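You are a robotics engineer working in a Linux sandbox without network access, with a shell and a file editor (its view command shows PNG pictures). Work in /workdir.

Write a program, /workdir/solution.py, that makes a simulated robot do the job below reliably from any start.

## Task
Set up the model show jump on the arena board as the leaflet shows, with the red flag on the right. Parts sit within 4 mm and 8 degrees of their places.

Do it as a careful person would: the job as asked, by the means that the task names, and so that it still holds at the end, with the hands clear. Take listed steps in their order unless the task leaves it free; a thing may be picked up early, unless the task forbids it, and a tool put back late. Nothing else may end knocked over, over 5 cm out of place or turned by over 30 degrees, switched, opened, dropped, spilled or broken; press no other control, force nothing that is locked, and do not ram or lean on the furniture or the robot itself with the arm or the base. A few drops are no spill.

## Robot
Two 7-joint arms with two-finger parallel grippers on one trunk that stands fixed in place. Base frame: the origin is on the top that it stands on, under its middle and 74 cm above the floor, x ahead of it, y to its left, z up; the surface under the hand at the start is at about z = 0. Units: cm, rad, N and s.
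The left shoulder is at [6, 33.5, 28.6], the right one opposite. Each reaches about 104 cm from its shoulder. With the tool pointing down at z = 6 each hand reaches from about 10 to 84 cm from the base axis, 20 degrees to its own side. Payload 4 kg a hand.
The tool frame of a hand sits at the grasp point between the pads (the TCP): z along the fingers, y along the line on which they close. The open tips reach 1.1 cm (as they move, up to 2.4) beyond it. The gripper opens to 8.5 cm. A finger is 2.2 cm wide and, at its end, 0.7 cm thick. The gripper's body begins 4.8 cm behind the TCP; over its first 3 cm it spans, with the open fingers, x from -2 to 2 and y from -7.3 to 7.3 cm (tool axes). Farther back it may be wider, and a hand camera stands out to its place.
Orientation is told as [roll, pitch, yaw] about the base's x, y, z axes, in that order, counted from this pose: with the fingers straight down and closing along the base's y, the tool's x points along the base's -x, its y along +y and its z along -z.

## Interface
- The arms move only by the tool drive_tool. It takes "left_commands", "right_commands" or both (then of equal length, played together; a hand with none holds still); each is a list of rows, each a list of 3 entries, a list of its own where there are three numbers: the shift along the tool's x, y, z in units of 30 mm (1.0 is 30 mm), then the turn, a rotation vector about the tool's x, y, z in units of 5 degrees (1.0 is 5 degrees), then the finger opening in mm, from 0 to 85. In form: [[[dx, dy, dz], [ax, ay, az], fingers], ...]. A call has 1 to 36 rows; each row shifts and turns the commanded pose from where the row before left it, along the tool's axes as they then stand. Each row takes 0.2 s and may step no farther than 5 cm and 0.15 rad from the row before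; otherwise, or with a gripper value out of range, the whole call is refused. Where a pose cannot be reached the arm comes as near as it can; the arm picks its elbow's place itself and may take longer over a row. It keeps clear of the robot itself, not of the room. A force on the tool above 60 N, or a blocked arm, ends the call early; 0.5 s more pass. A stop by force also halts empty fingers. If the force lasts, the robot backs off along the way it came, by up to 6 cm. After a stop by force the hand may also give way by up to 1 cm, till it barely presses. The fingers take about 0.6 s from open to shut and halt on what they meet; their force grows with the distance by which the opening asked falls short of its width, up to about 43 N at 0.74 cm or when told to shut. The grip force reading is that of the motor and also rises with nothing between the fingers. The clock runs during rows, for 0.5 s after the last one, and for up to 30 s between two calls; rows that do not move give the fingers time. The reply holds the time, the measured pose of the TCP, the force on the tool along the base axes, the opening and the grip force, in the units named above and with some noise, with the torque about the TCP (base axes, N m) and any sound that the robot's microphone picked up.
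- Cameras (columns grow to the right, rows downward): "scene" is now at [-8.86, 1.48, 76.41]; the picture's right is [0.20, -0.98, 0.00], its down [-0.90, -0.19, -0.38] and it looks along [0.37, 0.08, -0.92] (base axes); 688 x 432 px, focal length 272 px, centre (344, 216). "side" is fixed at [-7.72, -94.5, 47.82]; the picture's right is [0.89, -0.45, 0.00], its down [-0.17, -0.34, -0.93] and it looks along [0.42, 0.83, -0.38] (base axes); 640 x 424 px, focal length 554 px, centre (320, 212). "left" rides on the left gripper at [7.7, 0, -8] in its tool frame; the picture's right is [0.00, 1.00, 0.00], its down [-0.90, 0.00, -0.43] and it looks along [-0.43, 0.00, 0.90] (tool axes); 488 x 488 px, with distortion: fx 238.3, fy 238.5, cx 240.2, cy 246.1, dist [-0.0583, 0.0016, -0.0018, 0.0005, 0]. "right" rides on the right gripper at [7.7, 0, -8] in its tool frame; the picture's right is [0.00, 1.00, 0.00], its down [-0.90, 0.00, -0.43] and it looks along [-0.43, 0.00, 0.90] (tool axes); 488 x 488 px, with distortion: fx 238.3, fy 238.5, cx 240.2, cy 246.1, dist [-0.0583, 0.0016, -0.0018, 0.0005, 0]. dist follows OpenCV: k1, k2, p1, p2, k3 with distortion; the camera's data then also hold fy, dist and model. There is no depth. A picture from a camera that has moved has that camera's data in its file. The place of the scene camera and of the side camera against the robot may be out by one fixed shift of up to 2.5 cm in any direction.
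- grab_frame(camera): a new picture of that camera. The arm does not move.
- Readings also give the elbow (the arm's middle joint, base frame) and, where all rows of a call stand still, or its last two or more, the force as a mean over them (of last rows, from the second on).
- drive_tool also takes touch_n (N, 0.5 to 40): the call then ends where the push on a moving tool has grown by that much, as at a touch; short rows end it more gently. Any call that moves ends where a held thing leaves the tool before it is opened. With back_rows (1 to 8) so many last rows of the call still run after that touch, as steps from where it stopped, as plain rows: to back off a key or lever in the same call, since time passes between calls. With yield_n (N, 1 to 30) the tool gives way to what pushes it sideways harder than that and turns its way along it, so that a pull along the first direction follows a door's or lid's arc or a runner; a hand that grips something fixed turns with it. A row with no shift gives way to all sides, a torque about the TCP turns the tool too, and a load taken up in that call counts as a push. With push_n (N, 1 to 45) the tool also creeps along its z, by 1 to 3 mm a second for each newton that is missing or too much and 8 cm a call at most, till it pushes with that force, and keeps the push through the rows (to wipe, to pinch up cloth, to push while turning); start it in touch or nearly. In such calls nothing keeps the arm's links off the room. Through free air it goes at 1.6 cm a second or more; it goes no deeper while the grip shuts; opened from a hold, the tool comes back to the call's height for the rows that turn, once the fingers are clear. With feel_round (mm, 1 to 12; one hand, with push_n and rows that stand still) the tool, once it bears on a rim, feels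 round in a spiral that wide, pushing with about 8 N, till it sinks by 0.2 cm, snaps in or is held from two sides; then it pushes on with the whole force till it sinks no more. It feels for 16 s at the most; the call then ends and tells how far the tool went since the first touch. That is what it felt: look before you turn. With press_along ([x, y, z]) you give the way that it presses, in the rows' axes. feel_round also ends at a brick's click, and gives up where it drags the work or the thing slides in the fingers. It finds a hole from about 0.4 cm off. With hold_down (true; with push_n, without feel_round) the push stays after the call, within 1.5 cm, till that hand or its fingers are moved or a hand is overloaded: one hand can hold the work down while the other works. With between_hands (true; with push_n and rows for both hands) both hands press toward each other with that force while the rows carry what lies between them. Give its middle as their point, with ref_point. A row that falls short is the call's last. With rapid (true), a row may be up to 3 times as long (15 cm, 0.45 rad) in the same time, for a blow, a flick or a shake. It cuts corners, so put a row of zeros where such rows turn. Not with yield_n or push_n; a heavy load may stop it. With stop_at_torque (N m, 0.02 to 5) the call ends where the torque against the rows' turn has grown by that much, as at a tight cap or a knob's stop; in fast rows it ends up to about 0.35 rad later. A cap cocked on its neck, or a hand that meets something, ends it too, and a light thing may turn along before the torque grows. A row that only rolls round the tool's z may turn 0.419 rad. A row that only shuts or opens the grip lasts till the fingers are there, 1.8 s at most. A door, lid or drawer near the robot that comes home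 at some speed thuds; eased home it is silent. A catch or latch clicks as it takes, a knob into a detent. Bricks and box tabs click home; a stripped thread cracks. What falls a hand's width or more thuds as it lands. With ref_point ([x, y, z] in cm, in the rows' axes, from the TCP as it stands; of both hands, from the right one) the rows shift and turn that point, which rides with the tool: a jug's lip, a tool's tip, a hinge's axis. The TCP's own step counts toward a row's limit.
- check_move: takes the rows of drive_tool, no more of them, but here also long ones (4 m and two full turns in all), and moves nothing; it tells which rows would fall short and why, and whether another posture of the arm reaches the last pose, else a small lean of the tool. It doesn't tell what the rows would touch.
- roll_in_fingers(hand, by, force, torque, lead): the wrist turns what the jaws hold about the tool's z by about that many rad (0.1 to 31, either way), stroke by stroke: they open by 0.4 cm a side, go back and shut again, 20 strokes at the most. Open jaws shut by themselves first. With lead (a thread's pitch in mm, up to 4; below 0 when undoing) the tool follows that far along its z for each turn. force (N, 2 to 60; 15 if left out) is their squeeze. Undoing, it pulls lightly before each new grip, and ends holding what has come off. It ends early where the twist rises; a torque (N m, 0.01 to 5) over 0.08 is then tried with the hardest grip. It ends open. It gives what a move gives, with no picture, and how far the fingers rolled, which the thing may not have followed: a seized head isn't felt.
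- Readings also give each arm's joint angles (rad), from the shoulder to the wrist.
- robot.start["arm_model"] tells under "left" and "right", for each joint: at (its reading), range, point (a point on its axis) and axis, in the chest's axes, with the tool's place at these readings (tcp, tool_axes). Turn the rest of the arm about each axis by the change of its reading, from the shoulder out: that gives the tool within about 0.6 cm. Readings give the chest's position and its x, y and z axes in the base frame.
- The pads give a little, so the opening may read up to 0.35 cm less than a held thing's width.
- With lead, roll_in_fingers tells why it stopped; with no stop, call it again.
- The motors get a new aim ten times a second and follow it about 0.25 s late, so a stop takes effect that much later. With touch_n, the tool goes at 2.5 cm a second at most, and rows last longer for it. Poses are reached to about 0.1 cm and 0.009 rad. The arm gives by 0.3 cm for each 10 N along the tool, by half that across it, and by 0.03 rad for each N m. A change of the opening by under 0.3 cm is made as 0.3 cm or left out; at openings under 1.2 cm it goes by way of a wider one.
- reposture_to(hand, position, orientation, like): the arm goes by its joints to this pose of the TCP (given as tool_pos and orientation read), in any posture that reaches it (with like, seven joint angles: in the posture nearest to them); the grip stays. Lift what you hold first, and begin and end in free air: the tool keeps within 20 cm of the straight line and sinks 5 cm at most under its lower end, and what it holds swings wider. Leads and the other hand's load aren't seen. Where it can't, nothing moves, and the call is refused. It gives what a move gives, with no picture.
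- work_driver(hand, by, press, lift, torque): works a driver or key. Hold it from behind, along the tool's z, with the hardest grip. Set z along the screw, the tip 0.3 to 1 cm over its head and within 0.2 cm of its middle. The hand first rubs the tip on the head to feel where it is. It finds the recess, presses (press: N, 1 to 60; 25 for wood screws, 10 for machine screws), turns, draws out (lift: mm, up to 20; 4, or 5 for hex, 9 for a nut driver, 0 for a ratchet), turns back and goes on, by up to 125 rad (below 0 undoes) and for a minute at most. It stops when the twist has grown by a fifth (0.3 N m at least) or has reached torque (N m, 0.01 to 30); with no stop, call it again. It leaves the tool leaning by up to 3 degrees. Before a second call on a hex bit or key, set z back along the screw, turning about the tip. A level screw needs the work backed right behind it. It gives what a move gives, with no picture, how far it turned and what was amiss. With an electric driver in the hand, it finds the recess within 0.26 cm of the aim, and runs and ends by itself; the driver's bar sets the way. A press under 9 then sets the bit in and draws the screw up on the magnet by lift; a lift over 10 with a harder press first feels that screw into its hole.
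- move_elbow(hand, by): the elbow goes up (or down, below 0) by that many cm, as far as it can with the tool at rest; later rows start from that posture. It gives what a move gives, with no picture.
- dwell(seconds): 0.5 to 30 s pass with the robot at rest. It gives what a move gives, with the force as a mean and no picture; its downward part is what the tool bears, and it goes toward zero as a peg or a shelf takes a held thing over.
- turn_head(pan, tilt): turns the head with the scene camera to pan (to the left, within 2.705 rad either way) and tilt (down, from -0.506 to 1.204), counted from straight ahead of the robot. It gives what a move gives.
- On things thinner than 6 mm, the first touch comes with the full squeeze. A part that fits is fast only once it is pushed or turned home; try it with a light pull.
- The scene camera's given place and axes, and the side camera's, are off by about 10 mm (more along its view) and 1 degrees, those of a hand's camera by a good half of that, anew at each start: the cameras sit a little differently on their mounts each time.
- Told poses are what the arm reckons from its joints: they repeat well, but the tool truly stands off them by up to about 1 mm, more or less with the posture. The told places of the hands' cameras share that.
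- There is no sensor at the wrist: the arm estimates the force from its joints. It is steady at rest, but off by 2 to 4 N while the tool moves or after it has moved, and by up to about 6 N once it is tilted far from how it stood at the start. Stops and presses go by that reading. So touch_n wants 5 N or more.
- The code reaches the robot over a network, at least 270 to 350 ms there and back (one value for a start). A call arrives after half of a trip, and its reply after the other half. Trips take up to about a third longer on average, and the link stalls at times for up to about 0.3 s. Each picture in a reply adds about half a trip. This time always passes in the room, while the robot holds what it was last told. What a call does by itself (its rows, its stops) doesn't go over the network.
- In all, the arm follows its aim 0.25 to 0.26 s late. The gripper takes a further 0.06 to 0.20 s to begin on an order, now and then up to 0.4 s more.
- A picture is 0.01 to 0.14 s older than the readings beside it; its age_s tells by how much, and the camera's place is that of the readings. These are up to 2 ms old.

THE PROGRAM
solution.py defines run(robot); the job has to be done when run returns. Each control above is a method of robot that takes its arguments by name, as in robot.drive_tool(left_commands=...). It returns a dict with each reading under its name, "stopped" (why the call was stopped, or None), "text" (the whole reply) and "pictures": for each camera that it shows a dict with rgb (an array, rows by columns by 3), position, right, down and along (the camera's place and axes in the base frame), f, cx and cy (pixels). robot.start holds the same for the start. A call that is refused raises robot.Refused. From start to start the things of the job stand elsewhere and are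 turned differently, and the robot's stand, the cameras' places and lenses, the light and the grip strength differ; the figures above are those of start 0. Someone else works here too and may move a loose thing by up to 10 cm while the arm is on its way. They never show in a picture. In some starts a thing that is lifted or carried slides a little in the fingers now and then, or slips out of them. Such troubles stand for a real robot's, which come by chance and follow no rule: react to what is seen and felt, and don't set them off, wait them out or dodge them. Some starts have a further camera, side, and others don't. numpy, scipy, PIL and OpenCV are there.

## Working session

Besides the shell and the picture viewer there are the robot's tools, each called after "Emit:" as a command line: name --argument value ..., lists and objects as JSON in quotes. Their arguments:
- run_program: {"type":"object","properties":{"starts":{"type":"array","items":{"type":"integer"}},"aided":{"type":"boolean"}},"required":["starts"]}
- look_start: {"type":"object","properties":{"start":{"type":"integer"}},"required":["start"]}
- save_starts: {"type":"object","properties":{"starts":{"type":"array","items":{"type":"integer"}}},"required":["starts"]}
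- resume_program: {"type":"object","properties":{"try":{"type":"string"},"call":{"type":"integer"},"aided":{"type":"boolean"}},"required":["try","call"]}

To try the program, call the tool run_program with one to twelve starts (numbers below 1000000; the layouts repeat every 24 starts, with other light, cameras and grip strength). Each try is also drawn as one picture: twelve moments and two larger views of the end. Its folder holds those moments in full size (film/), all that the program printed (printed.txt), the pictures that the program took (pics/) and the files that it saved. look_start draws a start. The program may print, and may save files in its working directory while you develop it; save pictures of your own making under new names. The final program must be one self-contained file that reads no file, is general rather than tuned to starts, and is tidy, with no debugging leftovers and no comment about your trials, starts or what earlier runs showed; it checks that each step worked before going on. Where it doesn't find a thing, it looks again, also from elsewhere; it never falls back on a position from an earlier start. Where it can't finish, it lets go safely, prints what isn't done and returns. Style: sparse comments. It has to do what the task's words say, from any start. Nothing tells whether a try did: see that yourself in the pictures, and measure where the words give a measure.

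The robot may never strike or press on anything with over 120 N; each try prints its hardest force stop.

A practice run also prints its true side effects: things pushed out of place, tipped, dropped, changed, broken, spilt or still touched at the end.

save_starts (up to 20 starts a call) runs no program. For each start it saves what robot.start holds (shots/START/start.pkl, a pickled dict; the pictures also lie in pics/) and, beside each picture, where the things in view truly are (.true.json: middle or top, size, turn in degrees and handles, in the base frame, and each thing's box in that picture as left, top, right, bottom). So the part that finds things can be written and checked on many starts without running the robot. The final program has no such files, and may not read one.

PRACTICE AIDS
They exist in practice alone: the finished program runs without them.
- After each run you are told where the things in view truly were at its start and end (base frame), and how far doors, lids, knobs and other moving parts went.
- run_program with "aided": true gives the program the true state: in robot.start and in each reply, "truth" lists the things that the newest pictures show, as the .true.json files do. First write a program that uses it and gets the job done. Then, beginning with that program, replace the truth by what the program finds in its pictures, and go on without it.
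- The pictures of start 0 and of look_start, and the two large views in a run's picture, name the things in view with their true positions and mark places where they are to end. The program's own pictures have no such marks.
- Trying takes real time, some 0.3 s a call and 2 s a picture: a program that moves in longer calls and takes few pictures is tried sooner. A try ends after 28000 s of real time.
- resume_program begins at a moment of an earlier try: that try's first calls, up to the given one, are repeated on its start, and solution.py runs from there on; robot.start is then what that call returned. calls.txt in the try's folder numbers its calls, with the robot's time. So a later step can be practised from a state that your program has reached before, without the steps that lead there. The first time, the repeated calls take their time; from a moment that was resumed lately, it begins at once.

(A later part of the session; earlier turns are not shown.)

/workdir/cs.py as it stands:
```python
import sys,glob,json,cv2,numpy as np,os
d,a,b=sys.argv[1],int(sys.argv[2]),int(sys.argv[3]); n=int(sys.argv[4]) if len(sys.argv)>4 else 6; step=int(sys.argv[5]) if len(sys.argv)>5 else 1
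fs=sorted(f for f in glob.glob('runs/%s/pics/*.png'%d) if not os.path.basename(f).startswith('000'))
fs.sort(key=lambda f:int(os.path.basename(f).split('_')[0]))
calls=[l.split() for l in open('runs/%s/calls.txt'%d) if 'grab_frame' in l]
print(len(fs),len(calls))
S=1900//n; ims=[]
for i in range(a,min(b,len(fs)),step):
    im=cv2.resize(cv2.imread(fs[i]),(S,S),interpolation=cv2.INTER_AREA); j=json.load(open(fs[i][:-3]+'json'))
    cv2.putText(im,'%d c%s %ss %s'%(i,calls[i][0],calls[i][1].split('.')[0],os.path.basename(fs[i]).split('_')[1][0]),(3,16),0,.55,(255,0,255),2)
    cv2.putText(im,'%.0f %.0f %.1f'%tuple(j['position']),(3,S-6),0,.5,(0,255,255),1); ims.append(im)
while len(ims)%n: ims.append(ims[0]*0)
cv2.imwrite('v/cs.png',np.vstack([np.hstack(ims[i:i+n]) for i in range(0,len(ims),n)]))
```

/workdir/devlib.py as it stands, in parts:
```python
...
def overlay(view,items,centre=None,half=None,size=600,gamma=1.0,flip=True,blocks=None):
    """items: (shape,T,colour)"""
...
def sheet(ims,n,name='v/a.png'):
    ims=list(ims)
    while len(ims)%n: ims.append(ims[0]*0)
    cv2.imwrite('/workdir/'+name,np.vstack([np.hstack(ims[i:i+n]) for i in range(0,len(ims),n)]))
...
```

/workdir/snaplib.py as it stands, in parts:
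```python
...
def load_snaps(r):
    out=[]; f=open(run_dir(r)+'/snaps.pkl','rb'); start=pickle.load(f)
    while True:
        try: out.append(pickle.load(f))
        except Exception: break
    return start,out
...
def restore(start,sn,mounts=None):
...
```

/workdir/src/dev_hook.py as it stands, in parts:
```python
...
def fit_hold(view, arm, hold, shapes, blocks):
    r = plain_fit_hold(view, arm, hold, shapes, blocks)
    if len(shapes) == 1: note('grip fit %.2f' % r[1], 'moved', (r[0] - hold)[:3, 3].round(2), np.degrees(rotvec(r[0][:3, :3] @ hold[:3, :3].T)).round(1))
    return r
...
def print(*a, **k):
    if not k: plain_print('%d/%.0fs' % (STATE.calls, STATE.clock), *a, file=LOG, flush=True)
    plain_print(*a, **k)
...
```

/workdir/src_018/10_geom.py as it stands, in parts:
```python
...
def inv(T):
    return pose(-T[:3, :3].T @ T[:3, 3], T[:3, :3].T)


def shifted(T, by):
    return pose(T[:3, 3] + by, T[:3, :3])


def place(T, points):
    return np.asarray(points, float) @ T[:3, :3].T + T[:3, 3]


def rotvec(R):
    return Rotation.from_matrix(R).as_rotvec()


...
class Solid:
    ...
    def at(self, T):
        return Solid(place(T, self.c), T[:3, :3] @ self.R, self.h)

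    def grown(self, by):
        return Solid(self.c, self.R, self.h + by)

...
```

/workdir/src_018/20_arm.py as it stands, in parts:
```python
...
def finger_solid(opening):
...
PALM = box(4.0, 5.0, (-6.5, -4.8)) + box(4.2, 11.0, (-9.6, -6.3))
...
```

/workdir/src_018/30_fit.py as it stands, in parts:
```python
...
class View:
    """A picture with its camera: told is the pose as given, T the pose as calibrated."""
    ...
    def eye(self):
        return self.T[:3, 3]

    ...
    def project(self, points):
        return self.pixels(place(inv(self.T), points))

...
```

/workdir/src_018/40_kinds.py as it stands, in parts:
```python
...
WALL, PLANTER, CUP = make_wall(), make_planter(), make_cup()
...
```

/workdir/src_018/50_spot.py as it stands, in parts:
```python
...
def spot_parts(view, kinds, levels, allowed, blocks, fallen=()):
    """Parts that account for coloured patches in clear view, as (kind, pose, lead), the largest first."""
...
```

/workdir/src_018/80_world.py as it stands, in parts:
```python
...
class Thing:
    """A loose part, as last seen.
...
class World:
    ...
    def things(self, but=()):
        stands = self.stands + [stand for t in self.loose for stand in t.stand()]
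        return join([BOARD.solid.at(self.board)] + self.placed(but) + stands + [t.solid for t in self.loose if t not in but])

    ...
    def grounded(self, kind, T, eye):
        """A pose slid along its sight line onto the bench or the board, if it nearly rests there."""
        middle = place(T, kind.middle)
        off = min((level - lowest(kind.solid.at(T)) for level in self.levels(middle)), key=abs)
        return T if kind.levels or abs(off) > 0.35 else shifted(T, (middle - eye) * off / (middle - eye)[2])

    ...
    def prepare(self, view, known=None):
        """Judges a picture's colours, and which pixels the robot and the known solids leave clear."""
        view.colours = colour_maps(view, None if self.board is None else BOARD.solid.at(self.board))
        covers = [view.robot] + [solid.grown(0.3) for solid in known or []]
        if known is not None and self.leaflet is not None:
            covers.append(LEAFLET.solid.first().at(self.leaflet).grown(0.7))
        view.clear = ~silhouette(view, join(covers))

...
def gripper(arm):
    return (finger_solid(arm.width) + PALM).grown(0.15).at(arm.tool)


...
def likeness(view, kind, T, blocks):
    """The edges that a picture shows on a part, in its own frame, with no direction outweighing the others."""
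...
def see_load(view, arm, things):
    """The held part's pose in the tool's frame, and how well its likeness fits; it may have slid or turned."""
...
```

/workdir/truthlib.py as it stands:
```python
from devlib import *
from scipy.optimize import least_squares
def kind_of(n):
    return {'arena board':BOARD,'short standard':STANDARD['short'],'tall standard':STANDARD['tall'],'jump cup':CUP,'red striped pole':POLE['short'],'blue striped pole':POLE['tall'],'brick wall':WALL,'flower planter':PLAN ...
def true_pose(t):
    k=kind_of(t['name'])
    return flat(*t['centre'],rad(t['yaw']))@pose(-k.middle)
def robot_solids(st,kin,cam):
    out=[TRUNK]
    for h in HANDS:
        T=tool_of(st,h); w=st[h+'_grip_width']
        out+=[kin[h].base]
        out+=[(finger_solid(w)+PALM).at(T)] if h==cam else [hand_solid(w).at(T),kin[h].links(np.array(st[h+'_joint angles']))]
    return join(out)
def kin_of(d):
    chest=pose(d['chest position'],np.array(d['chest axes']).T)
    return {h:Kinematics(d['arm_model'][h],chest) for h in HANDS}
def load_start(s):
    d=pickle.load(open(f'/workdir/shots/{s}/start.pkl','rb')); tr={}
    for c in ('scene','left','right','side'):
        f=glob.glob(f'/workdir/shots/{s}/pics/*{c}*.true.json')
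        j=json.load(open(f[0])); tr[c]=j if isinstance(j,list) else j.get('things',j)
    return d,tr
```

View /workdir/v/cs2.png

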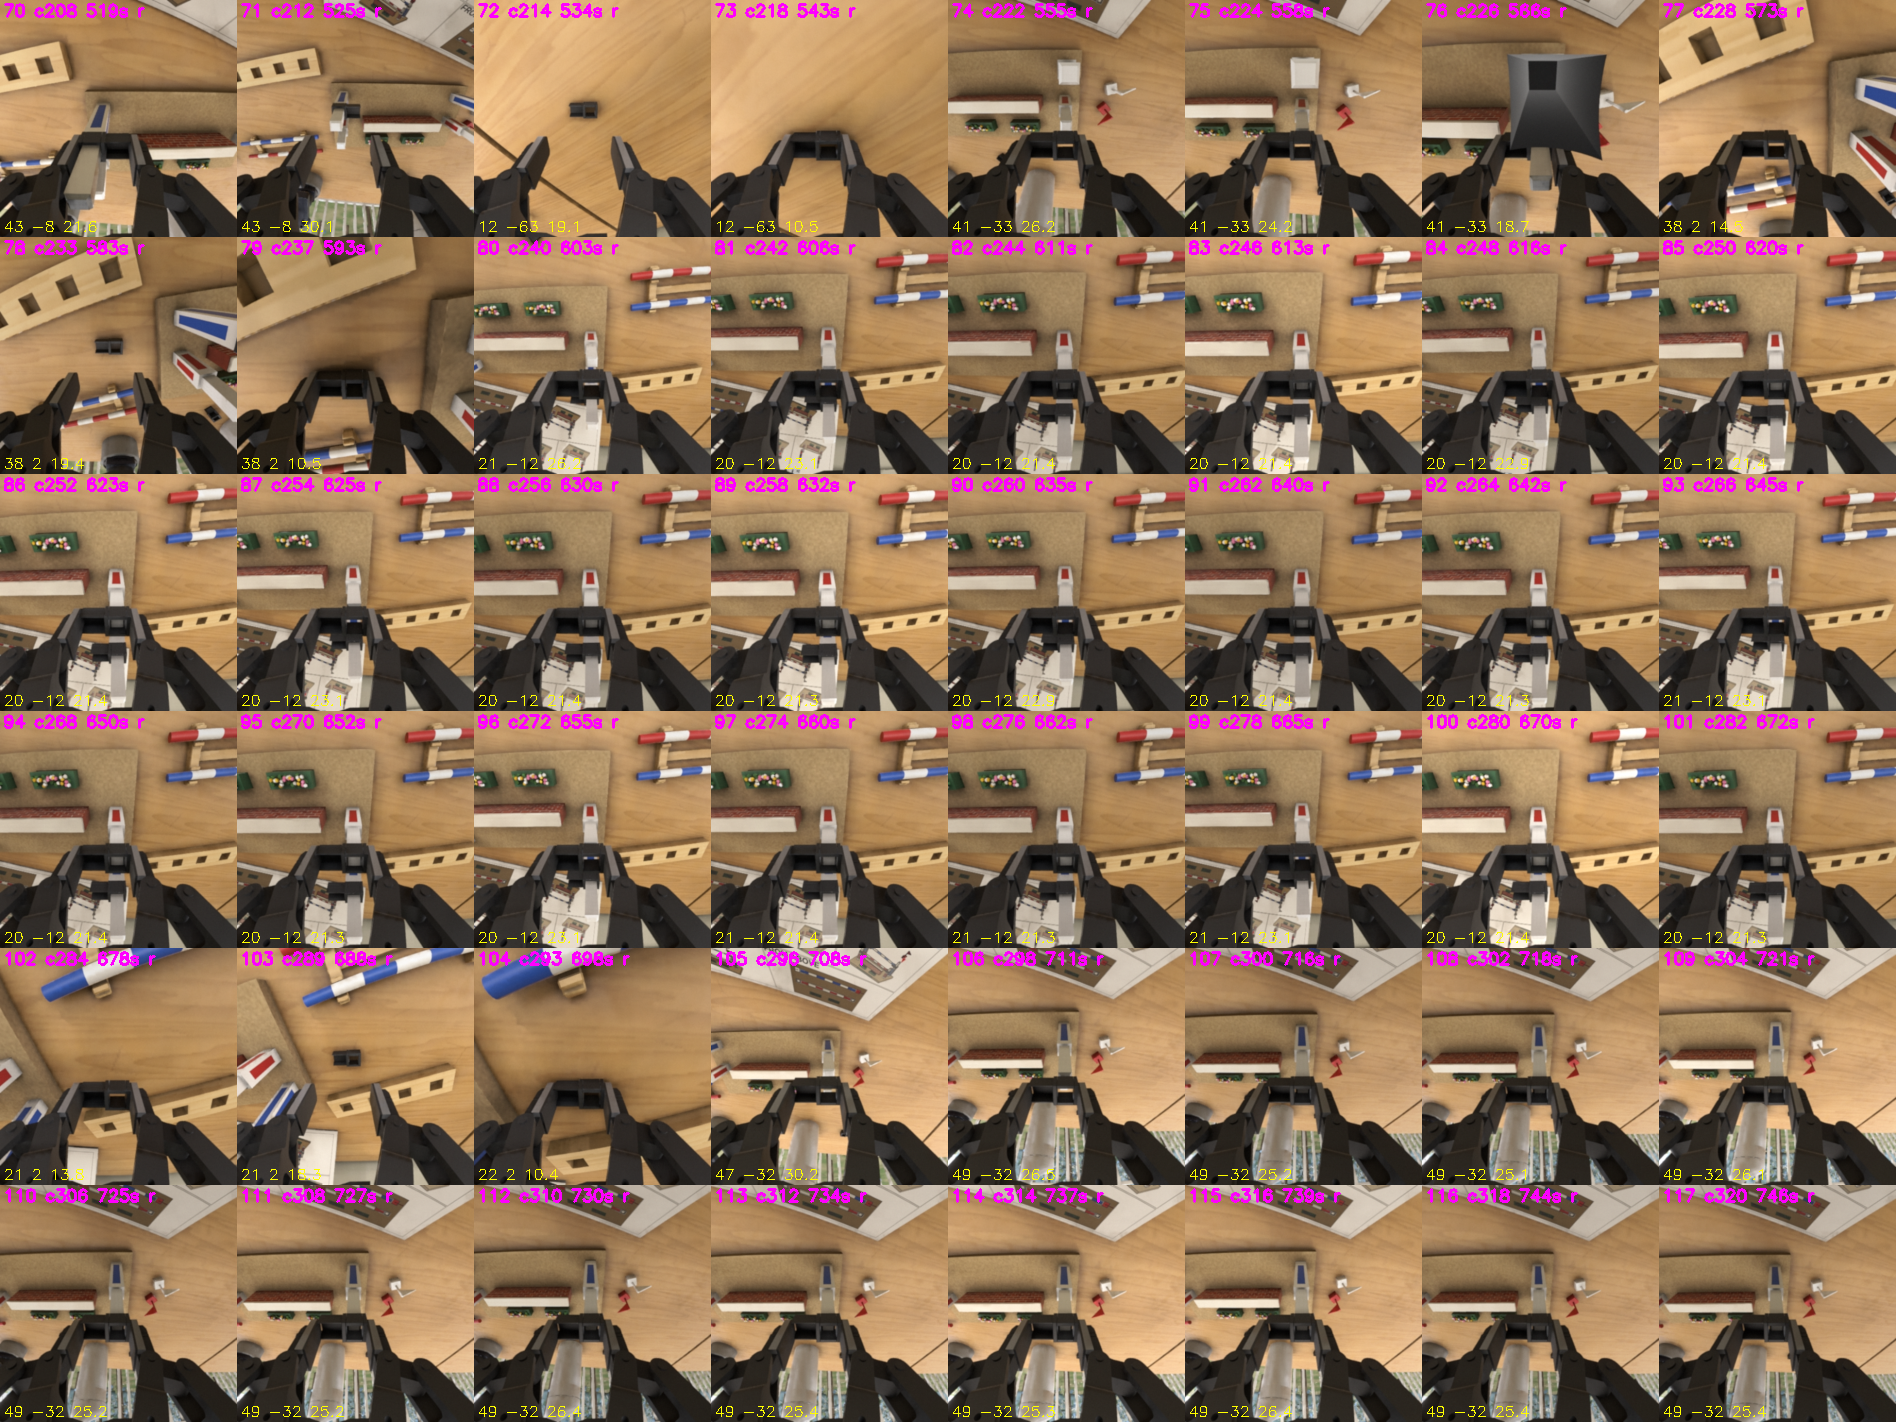

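View /workdir/v/cs.png

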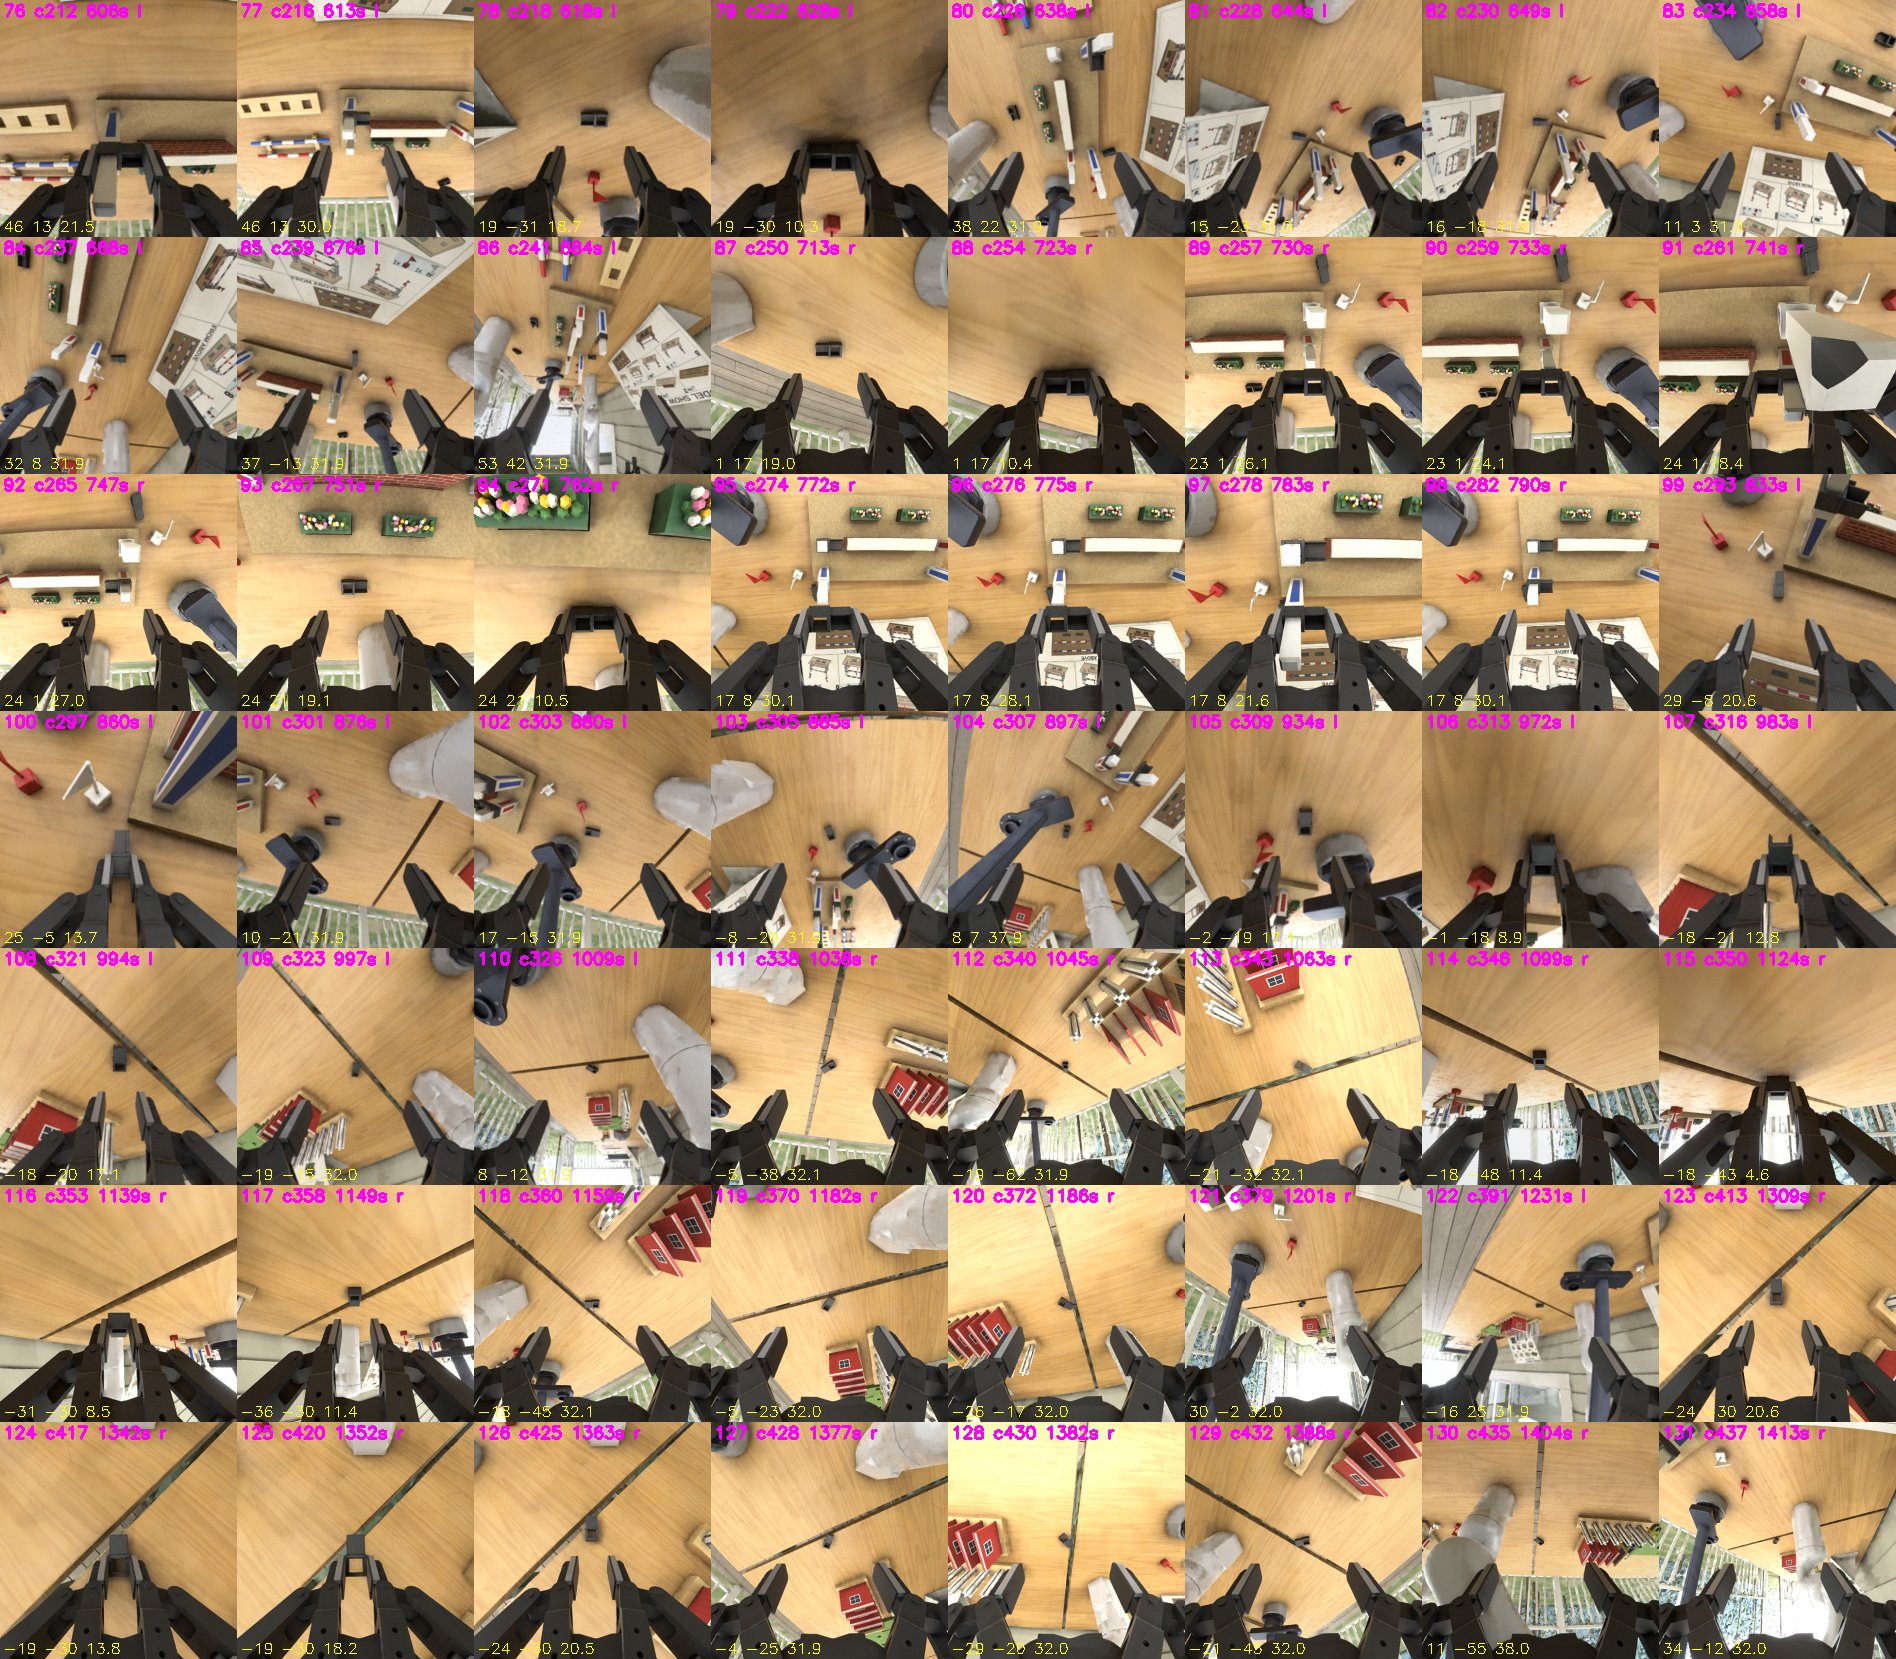

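```bash
cd /workdir
cat src/70_plan.py; sed -n 1,121p src/20_arm.py
```

```text
# ---------------------------------------------------------------- choosing a grasp

TILTS = rad([0, 12, -12, 24, -24, 37, -37, 45, -45, 53, -53])
BACK_OFF, TIP_CLEARANCE, DIRECT_LIMIT = 8.5, 0.25, 5.0


def backed_off(T, by=BACK_OFF):
    return T @ pose(-by * Z)


def grasps(kind, T):
    """Ways to take a thing that lies at T."""
    for g in kind.grips:
        across = T[:3, :3] @ g.across
        if abs(across[2]) > 0.4:
            continue
        for flip, tilt, back in itertools.product((1, -1), TILTS, (0, 0.35, 0.7)):
            y = flip * across
            z = spin(y * tilt) @ unit(y * y[2] - Z)
            tip = place(T, g.at) + (g.depth - back) * z
            tip[2] = max(tip[2], TIP_CLEARANCE + 1.1 * abs(np.sin(tilt)) + (g.width / 2 + 1.4) * abs(y[2]))
            if (tip - place(T, g.at)) @ z > -0.15:
                tool = pose(tip - tip_reach(g.width) * z, np.column_stack([np.cross(y, z), y, z]))
                yield SimpleNamespace(tool=tool, hold=inv(tool) @ T, width=g.width,
                                      cost=g.cost + 3 * abs(tilt) + 2 * back)


def stretch(kin, T):
    """The cost of reaching far; infinite where the wrist would be too near or too far."""
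    wrist = np.linalg.norm(T[:3, 3] - kin.lengths[2] * T[:3, 2] - kin.shoulder)
    return 0.06 * max(wrist - 55, 0) if 24.6 < wrist < 71 else np.inf


def hand_gap(space, poses, opening, width):
    """The room that the hand has along these poses, open, and at the first of them also shut."""
    fingers = swept(finger_solid(opening), poses) + finger_solid(width).at(poses[0])
    body = swept(HAND_BODY, poses)
    if lowest(fingers) < TIP_CLEARANCE - 0.05 or lowest(body) < 1 or (fingers + body).gap(space.column, 0) < 0:
        return -1.0
    return min(fingers.gap(space.things, 1), body.gap(space.things, 1.5) - 0.5)


def lift_poses(tool):
    """A thing leaves its seat straight up, then goes back the way the hand came."""
    return [shifted(tool, 2 * Z), shifted(backed_off(tool, 4), 2 * Z)]


def clears_own(kind, grasp, opening):
    """Whether the open hand slides on and off the thing without touching it."""
    hand = swept(hand_solid(opening), [pose(-by * Z) for by in (0, 1, 2, 3.5, 5)]) + finger_solid(grasp.width + 0.3)
    return hand.gap(kind.solid.at(grasp.hold), 0.1) >= 0.1


def taking(space, kind, grasp):
    """The cost of taking a thing by a grasp and how wide to open for it, or None."""
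    poses = [backed_off(grasp.tool, by) for by in (0, 1.5, 3.5, 6, BACK_OFF)]
    if swept(kind.solid.at(grasp.hold), lift_poses(grasp.tool)).gap(space.column, 0) < -0.6:
        return None
    for spare, extra in ((1.5, 0), (0.8, 1)):
        opening = grasp.width + spare
        gap = hand_gap(space, poses, opening, grasp.width) if clears_own(kind, grasp, opening) else -1.0
        if gap > 0.15 and hand_solid(opening).at(poses[-1]).gap(space.things, 1) >= 1:
            for _, cost in space.postures(np.array([poses[-1], poses[0], *lift_poses(grasp.tool), shifted(poses[-1], 8 * Z)])):
                return cost + extra + 2 * max(0.6 - gap, 0), opening
            return None


def within_grasp(spaces, kind, T):
    return any(stretch(space.kin, g.tool) < np.inf and taking(space, kind, g) for g in grasps(kind, T) for space in spaces)


def drags(spaces, kind, T, levels):
    """Ways to draw a thing to where it can be gripped: the space's number, the pose with the tips on it, and the shift."""
    def clear(space, path):
        return (hand_gap(space, path, 0, 0) > 0.15 and stretch(space.kin, path[0]) < np.inf
                and any(True for _ in space.postures(np.array(path))))

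    solid, touches = kind.solid.at(T), []
    top = solid.cast(solid.c[0] + 30 * Z, -Z[None])[1][0]
    for lean, yaw, i in itertools.product(rad([0, 25, -25, 45, -45]), rad(np.arange(0, 360, 30)), range(len(spaces))):
        R = spin(Z * yaw) @ spin(Y * lean) @ DOWN
        tool = pose(top - R @ [-1.1 * np.sign(R[2, 0]) * bool(lean), 0, tip_reach(0)], R)
        path = [backed_off(tool, by) for by in (0.3, 2, 4, 6, BACK_OFF)]
        if swept(hand_solid(0), path).gap(solid, 0) >= 0 and clear(spaces[i], path):
            touches.append((i, tool))
    around = spaces[0].things + spaces[0].fixtures
    lifted = shifted(T, 0.4 * Z)
    least = min(kind.solid.at(lifted).gap(around, 0.3), 0.3) - 0.15
    for length, yaw in itertools.product((3, 6, 9, 13) if touches else (), rad(np.arange(0, 360, 22.5))):
        shift = length * spin(Z * yaw) @ X
        if set(levels(top + shift)) <= set(levels(top)) and swept(kind.solid, line(lifted, shifted(lifted, shift), 1)).gap(around, 1) >= least:
            ways = (way for way in touches if clear(spaces[way[0]], line(way[1], shifted(way[1], shift), 1.5)
                                                    + [backed_off(shifted(way[1], shift), by) for by in (3, 6, BACK_OFF)]))
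            way = first(ways)
            if way and within_grasp(spaces, kind, shifted(T, shift + 0.1 * Z)):
                yield *way, shift


def hidden(kind, tool, hold, things):
    """The share of a held thing that others hide from the hand's camera."""
    return things.hides(place(tool, CAMERA_AT), place(tool @ hold, kind.shape.points[::3])).mean()


def setting(space, kind, grasp, goal, hover):
    """The cost of setting a thing down at a goal; the grasp tells its hold and the fingers' width."""
    tool = goal @ inv(grasp.hold)
    down = [shifted(tool, by * Z) for by in (0, 1.2, 2.5, 4.5, 7, hover + 2)]
    away = [backed_off(tool, by) for by in (1.5, 3.5, 6, BACK_OFF)]
    gap = hand_gap(space, down + away, grasp.width + 0.8, grasp.width)
    if gap > 0.12 and swept(kind.solid.at(grasp.hold), down).gap(space.column, 0) > -0.6:
        for _, cost in space.postures(np.array([down[-1], tool, away[-1], shifted(tool, 15 * Z), shifted(away[-1], 7 * Z)])):
            return cost + 2 * max(0.25 - gap, 0) + 2 * max(hidden(kind, shifted(tool, 0.5 * Z), grasp.hold, space.things) - 0.3, 0)
    return np.inf


def best_plan(arms, things, goals, space_for, reluctance, limit=np.inf):
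    """The cheapest way to bring one of the things to one of the goals with one arm."""
    options = []
    for thing, arm in itertools.product(things, arms):
        for grasp in grasps(thing.kind, thing.T):
            taken_at = grasp.cost + stretch(arm.kin, grasp.tool) + reluctance(arm, grasp.tool, thing)
            for goal, S in itertools.product(goals if taken_at < limit else [], thing.kind.alike):
                tool = goal.T @ S @ inv(grasp.hold)
                cost = taken_at + goal.cost + stretch(arm.kin, tool) + 0.01 * apart(tool, grasp.tool)
                if tool[2, 2] < -0.55 and cost < limit:
                    options.append((cost + reluctance(arm, tool), arm, thing, grasp, goal, S))
    best, taken = None, {}
    for cost, arm, thing, grasp, goal, S in sorted(options, key=lambda option: option[0]):
        if cost >= limit:
            break
        space = space_for(arm, thing)
        if id(grasp) not in taken:
            taken[id(grasp)] = taking(space, thing.kind, grasp)
        if not taken[id(grasp)]:
            continue
        cost += taken[id(grasp)][0]
        cost += setting(space, thing.kind, grasp, goal.T @ S, goal.hover) if cost < limit else 0
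        cost += goal.onward() if cost < limit and goal.onward else 0
        if cost < limit:
            limit = cost
            best = SimpleNamespace(arm=arm, thing=thing, grasp=grasp, goal=goal, turn=S, cost=cost, opening=taken[id(grasp)][1])
    return best


# ---------------------------------------------------------------- the robot's shape and reach

def tip_reach(opening):
    """How far the finger tips stand beyond the TCP at an opening."""
    return np.sqrt(5.715 ** 2 - (opening / 2 - 0.59) ** 2) - 3.30


def finger_solid(opening):
    tip, inner, boxes = tip_reach(opening), opening / 2, []
    for s in (1, -1):
        boxes += [box(2.2, (s * inner, s * (inner + 0.7)), (tip - 3.75, tip)),
                  box(2.0, (s * (inner + 0.6), s * (inner + 1.35)), (tip - 4.2, tip - 0.4)),
                  box(2.9, (s * (inner + 0.05), s * (inner + 3.0)), (tip - 5.6, tip - 3.9)),
                  beam((0, s * (inner + 2.5), tip - 4.5),
                       (0, s * (5.5 + 0.13 * opening), -6.8 - 0.2 * opening), 3.2, 1.6),
                  beam((0, s * (inner + 0.7), tip - 5.2), (0, s * 1.3, -8.6), 3.9, 1.3)]
    return join(boxes)


PALM = box(4.0, 5.0, (-6.5, -4.8)) + box(4.2, 11.0, (-9.6, -6.3))
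HAND_BODY = join([PALM, drum(3.8, (-22.0, -8.8)), box((-5.7, -3.0), 3.4, (-11.9, -8.1)),
                  box((3.5, 6.8), 1.8, (-12.7, -10.0)), box((6.3, 10.0), 3.0, (-11.7, -7.9)),
                  box((3.0, 8.3), 9.6, (-16.8, -14.3))])
TRUNK = join([drum(5.1, (0, 5.5)), drum(3.8, (5.5, 9.5)), box((-7, 7.6), 5.2, (9.0, 11.7)),
              drum(3.8, (9.0, 13.0), x=-8.0), beam((0, 0, 11), (-16.2, 0, 78), 3.4, 4.4)])
LINK_RADII = np.array([5.2, 5.0, 4.1])
CAMERA_AT, CAMERA_ALONG = np.array([7.7, 0, -8]), np.array([-0.433, 0, 0.901])


def hand_solid(opening):
    return finger_solid(opening) + HAND_BODY


def turns(axis, angles):
    return Rotation.from_rotvec(np.outer(angles, axis)).as_matrix()


class Kinematics:
    """One arm's joints, from the model that the robot gives."""

    def __init__(self, model, chest):
        self.at, self.range = np.array(model['at']), np.array(model['range'])
        self.points = place(chest, model['point'])
        self.axes = unit(np.array(model['axis']) @ chest[:3, :3].T)
        axes = Rotation.from_matrix(np.array(model['tool_axes']).T).as_matrix()
        self.tool = chest @ pose(model['tcp'], axes)
        tool, points, axes = (a[0] for a in self.chain(np.zeros((1, 7))))
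        self.signs = np.sign(axes[np.arange(7), [2, 1, 2, 1, 2, 1, 2]])
        self.shoulder = np.append(points[0, :2], points[1, 2])
        self.lengths = np.diff(np.append(points[[1, 3, 5], 2], tool[2, 3]))
        self.upright = tool[:3, :3]
        self.base = drum(4.9, (0, 34.0), *self.shoulder[:2])

    def chain(self, q):
        """Tool poses, joint points and joint axes for rows of joint angles."""
        R, p = np.tile(np.eye(3), (len(q), 1, 1)), np.zeros((len(q), 3))
        points, axes = [], []
        for i in range(7):
            points.append(R @ self.points[i] + p)
            axes.append(R @ self.axes[i])
            R = R @ turns(self.axes[i], q[:, i] - self.at[i])
            p = points[i] - R @ self.points[i]
        T = np.tile(np.eye(4), (len(q), 1, 1))
        T[:, :3, :3], T[:, :3, 3] = R @ self.tool[:3, :3], R @ self.tool[:3, 3] + p
        return T, np.stack(points, 1), np.stack(axes, 1)

    def solve(self, T, swing):
        """Elbow-up joint angles for tool poses, the third joint at swing; and the room to the limits."""
        T = np.reshape(T, (-1, 4, 4))
        swing = np.broadcast_to(swing, len(T)) * self.signs[2]
        upper, fore, hand = self.lengths
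        w = T[:, :3, 3] - hand * T[:, :3, 2] - self.shoulder
        bend = np.arccos(np.clip(((w * w).sum(1) - upper ** 2 - fore ** 2) / (2 * upper * fore), -0.95, 0.999))
        vx, vy = fore * np.sin(bend) * np.cos(swing), fore * np.sin(bend) * np.sin(swing)
        out = np.sqrt(np.maximum(w[:, 0] ** 2 + w[:, 1] ** 2 - vy ** 2, 1.0))
        pitch = np.arctan2(out, w[:, 2]) - np.arctan2(vx, upper + fore * np.cos(bend))
        yaw = np.arctan2(w[:, 1], w[:, 0]) - np.arctan2(vy, out)
        R = turns(Z, yaw) @ turns(Y, pitch) @ turns(Z, swing) @ turns(Y, bend)
        W = R.transpose(0, 2, 1) @ T[:, :3, :3] @ self.upright.T
        q = self.signs * np.column_stack([yaw, pitch, swing, bend, np.arctan2(W[:, 1, 2], W[:, 0, 2]),
                                          np.arccos(np.clip(W[:, 2, 2], -1, 1)),
                                          np.arctan2(W[:, 2, 1], -W[:, 2, 0])])
        for _ in range(6):
            q, miss = self.approach(q, T, [0, 1, 3, 4, 5, 6])
        q = (q + np.pi) % (2 * np.pi) - np.pi
        return q, np.where(miss < 0.1, self.room(q), -1.0)

    def approach(self, q, T, free):
        """One step of the free joints toward the poses, by the least motion; and the miss before it."""
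        now, points, axes = self.chain(q)
        miss = np.hstack([T[:, :3, 3] - now[:, :3, 3], 30 * rotvec(T[:, :3, :3] @ now[:, :3, :3].transpose(0, 2, 1))])
        J = np.concatenate([np.cross(axes, now[:, None, :3, 3] - points), 30 * axes], 2)[:, free]
        step = np.zeros_like(q)
        step[:, free] = np.linalg.solve(J @ J.transpose(0, 2, 1) + 0.1 * np.eye(len(free)), J @ miss[..., None])[..., 0]
        return q + np.clip(step, -0.3, 0.3), np.linalg.norm(miss, axis=1)

    def follow(self, q, poses):
        """The joint angles with which the arm tracks a row of poses."""
        rows = [q[None]]
        for T in poses:
            q = rows[-1]
            for _ in range(3):
                q, _ = self.approach(q, T[None], list(range(7)))
            rows.append(q)
        return np.vstack(rows)[1:]

    def room(self, q):
        room = np.minimum(q - self.range[:, 0], self.range[:, 1] - q)
        room[:, 3] = np.minimum(2.5 * (self.range[3, 1] - q[:, 3]), q[:, 3] - 0.25)
        return room.min(1)

    def bones(self, q):
        """For rows of joint angles: the shoulder, the elbow, the wrist and the hand's flange."""
        tool, points, _ = self.chain(q)
        return np.concatenate([points[:, [1, 3, 5]], (tool[:, :3, 3] - 21 * tool[:, :3, 2])[:, None]], 1)

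    def links(self, q):
        ends = self.bones(q[None])[0]
        return join([rod(a, b, radius) for a, b, radius in zip(ends, ends[1:], LINK_RADII)])
```

```bash
cd /workdir && cat > rp.py <<'E'
"""replay of in-hand perception from an unlogged run, with mounts from a logged run of the same start"""
from snaplib import *
import os
def pics_of(d):
    fs=[f for f in glob.glob('/workdir/runs/%s/pics/*.png'%d) if not os.path.basename(f).startswith('000')]
    return sorted(fs,key=lambda f:int(os.path.basename(f).split('_')[0]))
CAM=None
def raw_view(f,mount):
    j=json.load(open(f[:-3]+'json')); j['rgb']=cv2.imread(f)[...,::-1]; return View(j,mount)
def cam_in_tool(sn):
    for s in sn:
        if s['cam']!='scene':
            p=dict(s['pic']); p['rgb']=np.zeros((4,4,3)); return inv(s['arms'][s['cam']]['tool'])@View(p).told
def sequence(d,ref,look,grip,rest,width,filled):
    start,sn=load_snaps('/workdir/runs/'+ref); C=cam_in_tool(sn); fs=pics_of(d)
    job,_,_=restore(start,sn[-1]); w=job.world; w.loose=[]
    for i,s in enumerate(w.slots): s.filled=i<filled
    arm=job.arms['right' in fs[look]]
    def get(i,wd):
        v=raw_view(fs[i],arm.mount); arm.tool=v.told@inv(C); arm.width=wd; v.tool=arm.tool; v.slop=0
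        v.robot=(finger_solid(wd).grown(0.2)+PALM).at(arm.tool); return v
    v=get(look,5.8); w.prepare(v,[])
    found=spot_parts(v,[CUP],w.levels,lambda p:np.ones(p.shape[:-1],bool),v.robot,set())
    kind,T,lead=min(found,key=lambda f:np.linalg.norm(v.project(f[1][:3,3])-(240,220)))
    T=w.grounded(kind,T,v.eye)
    v=get(grip,width); hold=inv(arm.tool)@T; hold=shifted(hold,-place(hold,CUP.middle)[1]*Y)
    return job,arm,get,v,hold
def tell(h,h0): return '%s %s'%((place(h,CUP.middle)-place(h0,CUP.middle)).round(2),np.degrees(rotvec(h[:3,:3]@h0[:3,:3].T)).round(1))
if __name__=='__main__':
    ims=[]
    for d,ref,look,grip,rest,fl in [('029_start1021','030_start1021',78,79,[80,81,82],7),('029_start1021','030_start1021',103,104,[105,106,107],7),('029_start1014','030_start1014',70,71,[72,74,76,77,78,79,81],7)]:
        job,arm,get,v,hold0=sequence(d,ref,look,grip,rest,4.28,fl); others=job.world.things()
        hold,fit=fit_hold(v,arm,hold0,[CUP.shape],gripper(arm)+others); print(d,grip,'grip fit %.2f'%fit,tell(hold,hold0))
        arm.load=Thing(CUP,np.eye(4),0); arm.hold=hold; arm.load.likeness=likeness(v,CUP,arm.tool@hold,gripper(arm)+others)
        def show(v,h): return overlay(v,[(arm.load.likeness,arm.tool@h,(0,255,0))],centre=np.array([240,315.]),half=65,size=380,gamma=0.55,flip=False)
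        ims.append(show(v,hold))
        for i in rest:
            v=get(i,4.28); still=fit_hold(v,arm,arm.hold,[arm.load.likeness,CUP.shape],gripper(arm)+others)
            h,fit=see_load(v,arm,others); print('  ',i,'fit %.2f'%fit,tell(h,hold),' still %.2f'%still[1],tell(still[0],hold))
            if fit>0.42: arm.hold=h
            ims.append(show(v,h))
    sheet(ims,4)
E
export OMP_NUM_THREADS=1; python rp.py
```

```text
029_start1021 79 grip fit 0.58 [-0.03  0.09 -0.  ] [ 0.1  0.2 -0.1]
   80 fit 0.61 [-0.06  0.    0.03] [ 0.1  4.8 -0.1]  still 0.54 [-0.04 -0.    0.02] [ 0.1 -0.3 -0.2]
   81 fit 0.56 [-0.05  0.    0.02] [ 0.1  4.9 -0.2]  still 0.56 [-0.05  0.    0.02] [ 0.1  4.9 -0.2]
   82 fit 0.63 [-0.04  0.01  0.02] [ 0.2  5.1 -0.2]  still 0.63 [-0.04  0.01  0.02] [ 0.2  5.1 -0.2]
029_start1021 104 grip fit 0.47 [-0.01  0.09  0.01] [ 0.   0.1 -0. ]
   105 fit 0.56 [ 0.06 -0.01  0.34] [ 0.1 13.3 -0. ]  still 0.23 [0.03 0.04 0.03] [0. 0. 0.]
   106 fit 0.52 [ 0.06 -0.02  0.35] [ 0.1 12.9 -0.1]  still 0.52 [ 0.06 -0.02  0.35] [ 0.1 12.9 -0.1]
   107 fit 0.55 [ 0.05 -0.    0.36] [ 0.1 12.8  0. ]  still 0.55 [ 0.05 -0.    0.36] [ 0.1 12.8  0. ]
029_start1014 71 grip fit 0.82 [-0.05  0.09 -0.02] [0.  0.2 0. ]
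   72 fit 0.59 [-0.02  0.01  0.05] [-0.1  0.3  0.1]  still 0.59 [-0.02  0.01  0.05] [-0.1  0.3  0.1]
   74 fit 0.54 [-0.04  0.01  0.07] [-0.1  0.4  0.2]  still 0.54 [-0.04  0.01  0.07] [-0.1  0.4  0.2]
   76 fit 0.54 [-0.04  0.01  0.08] [-0.2  0.4  0.3]  still 0.54 [-0.04  0.01  0.08] [-0.2  0.4  0.3]
   77 fit 0.60 [-0.05 -0.01  0.08] [-0.3  0.4  0.4]  still 0.60 [-0.05 -0.01  0.08] [-0.3  0.4  0.4]
   78 fit 0.54 [-0.07  0.01  0.11] [-0.3  0.5  0.4]  still 0.54 [-0.07  0.01  0.11] [-0.3  0.5  0.4]
   79 fit 0.60 [-0.07  0.    0.12] [-0.3  0.5  0.4]  still 0.60 [-0.07  0.    0.12] [-0.3  0.5  0.4]
   81 fit 0.56 [-0.08  0.01  0.13] [-0.3  0.7  0.4]  still 0.56 [-0.08  0.01  0.13] [-0.3  0.7  0.4]
```

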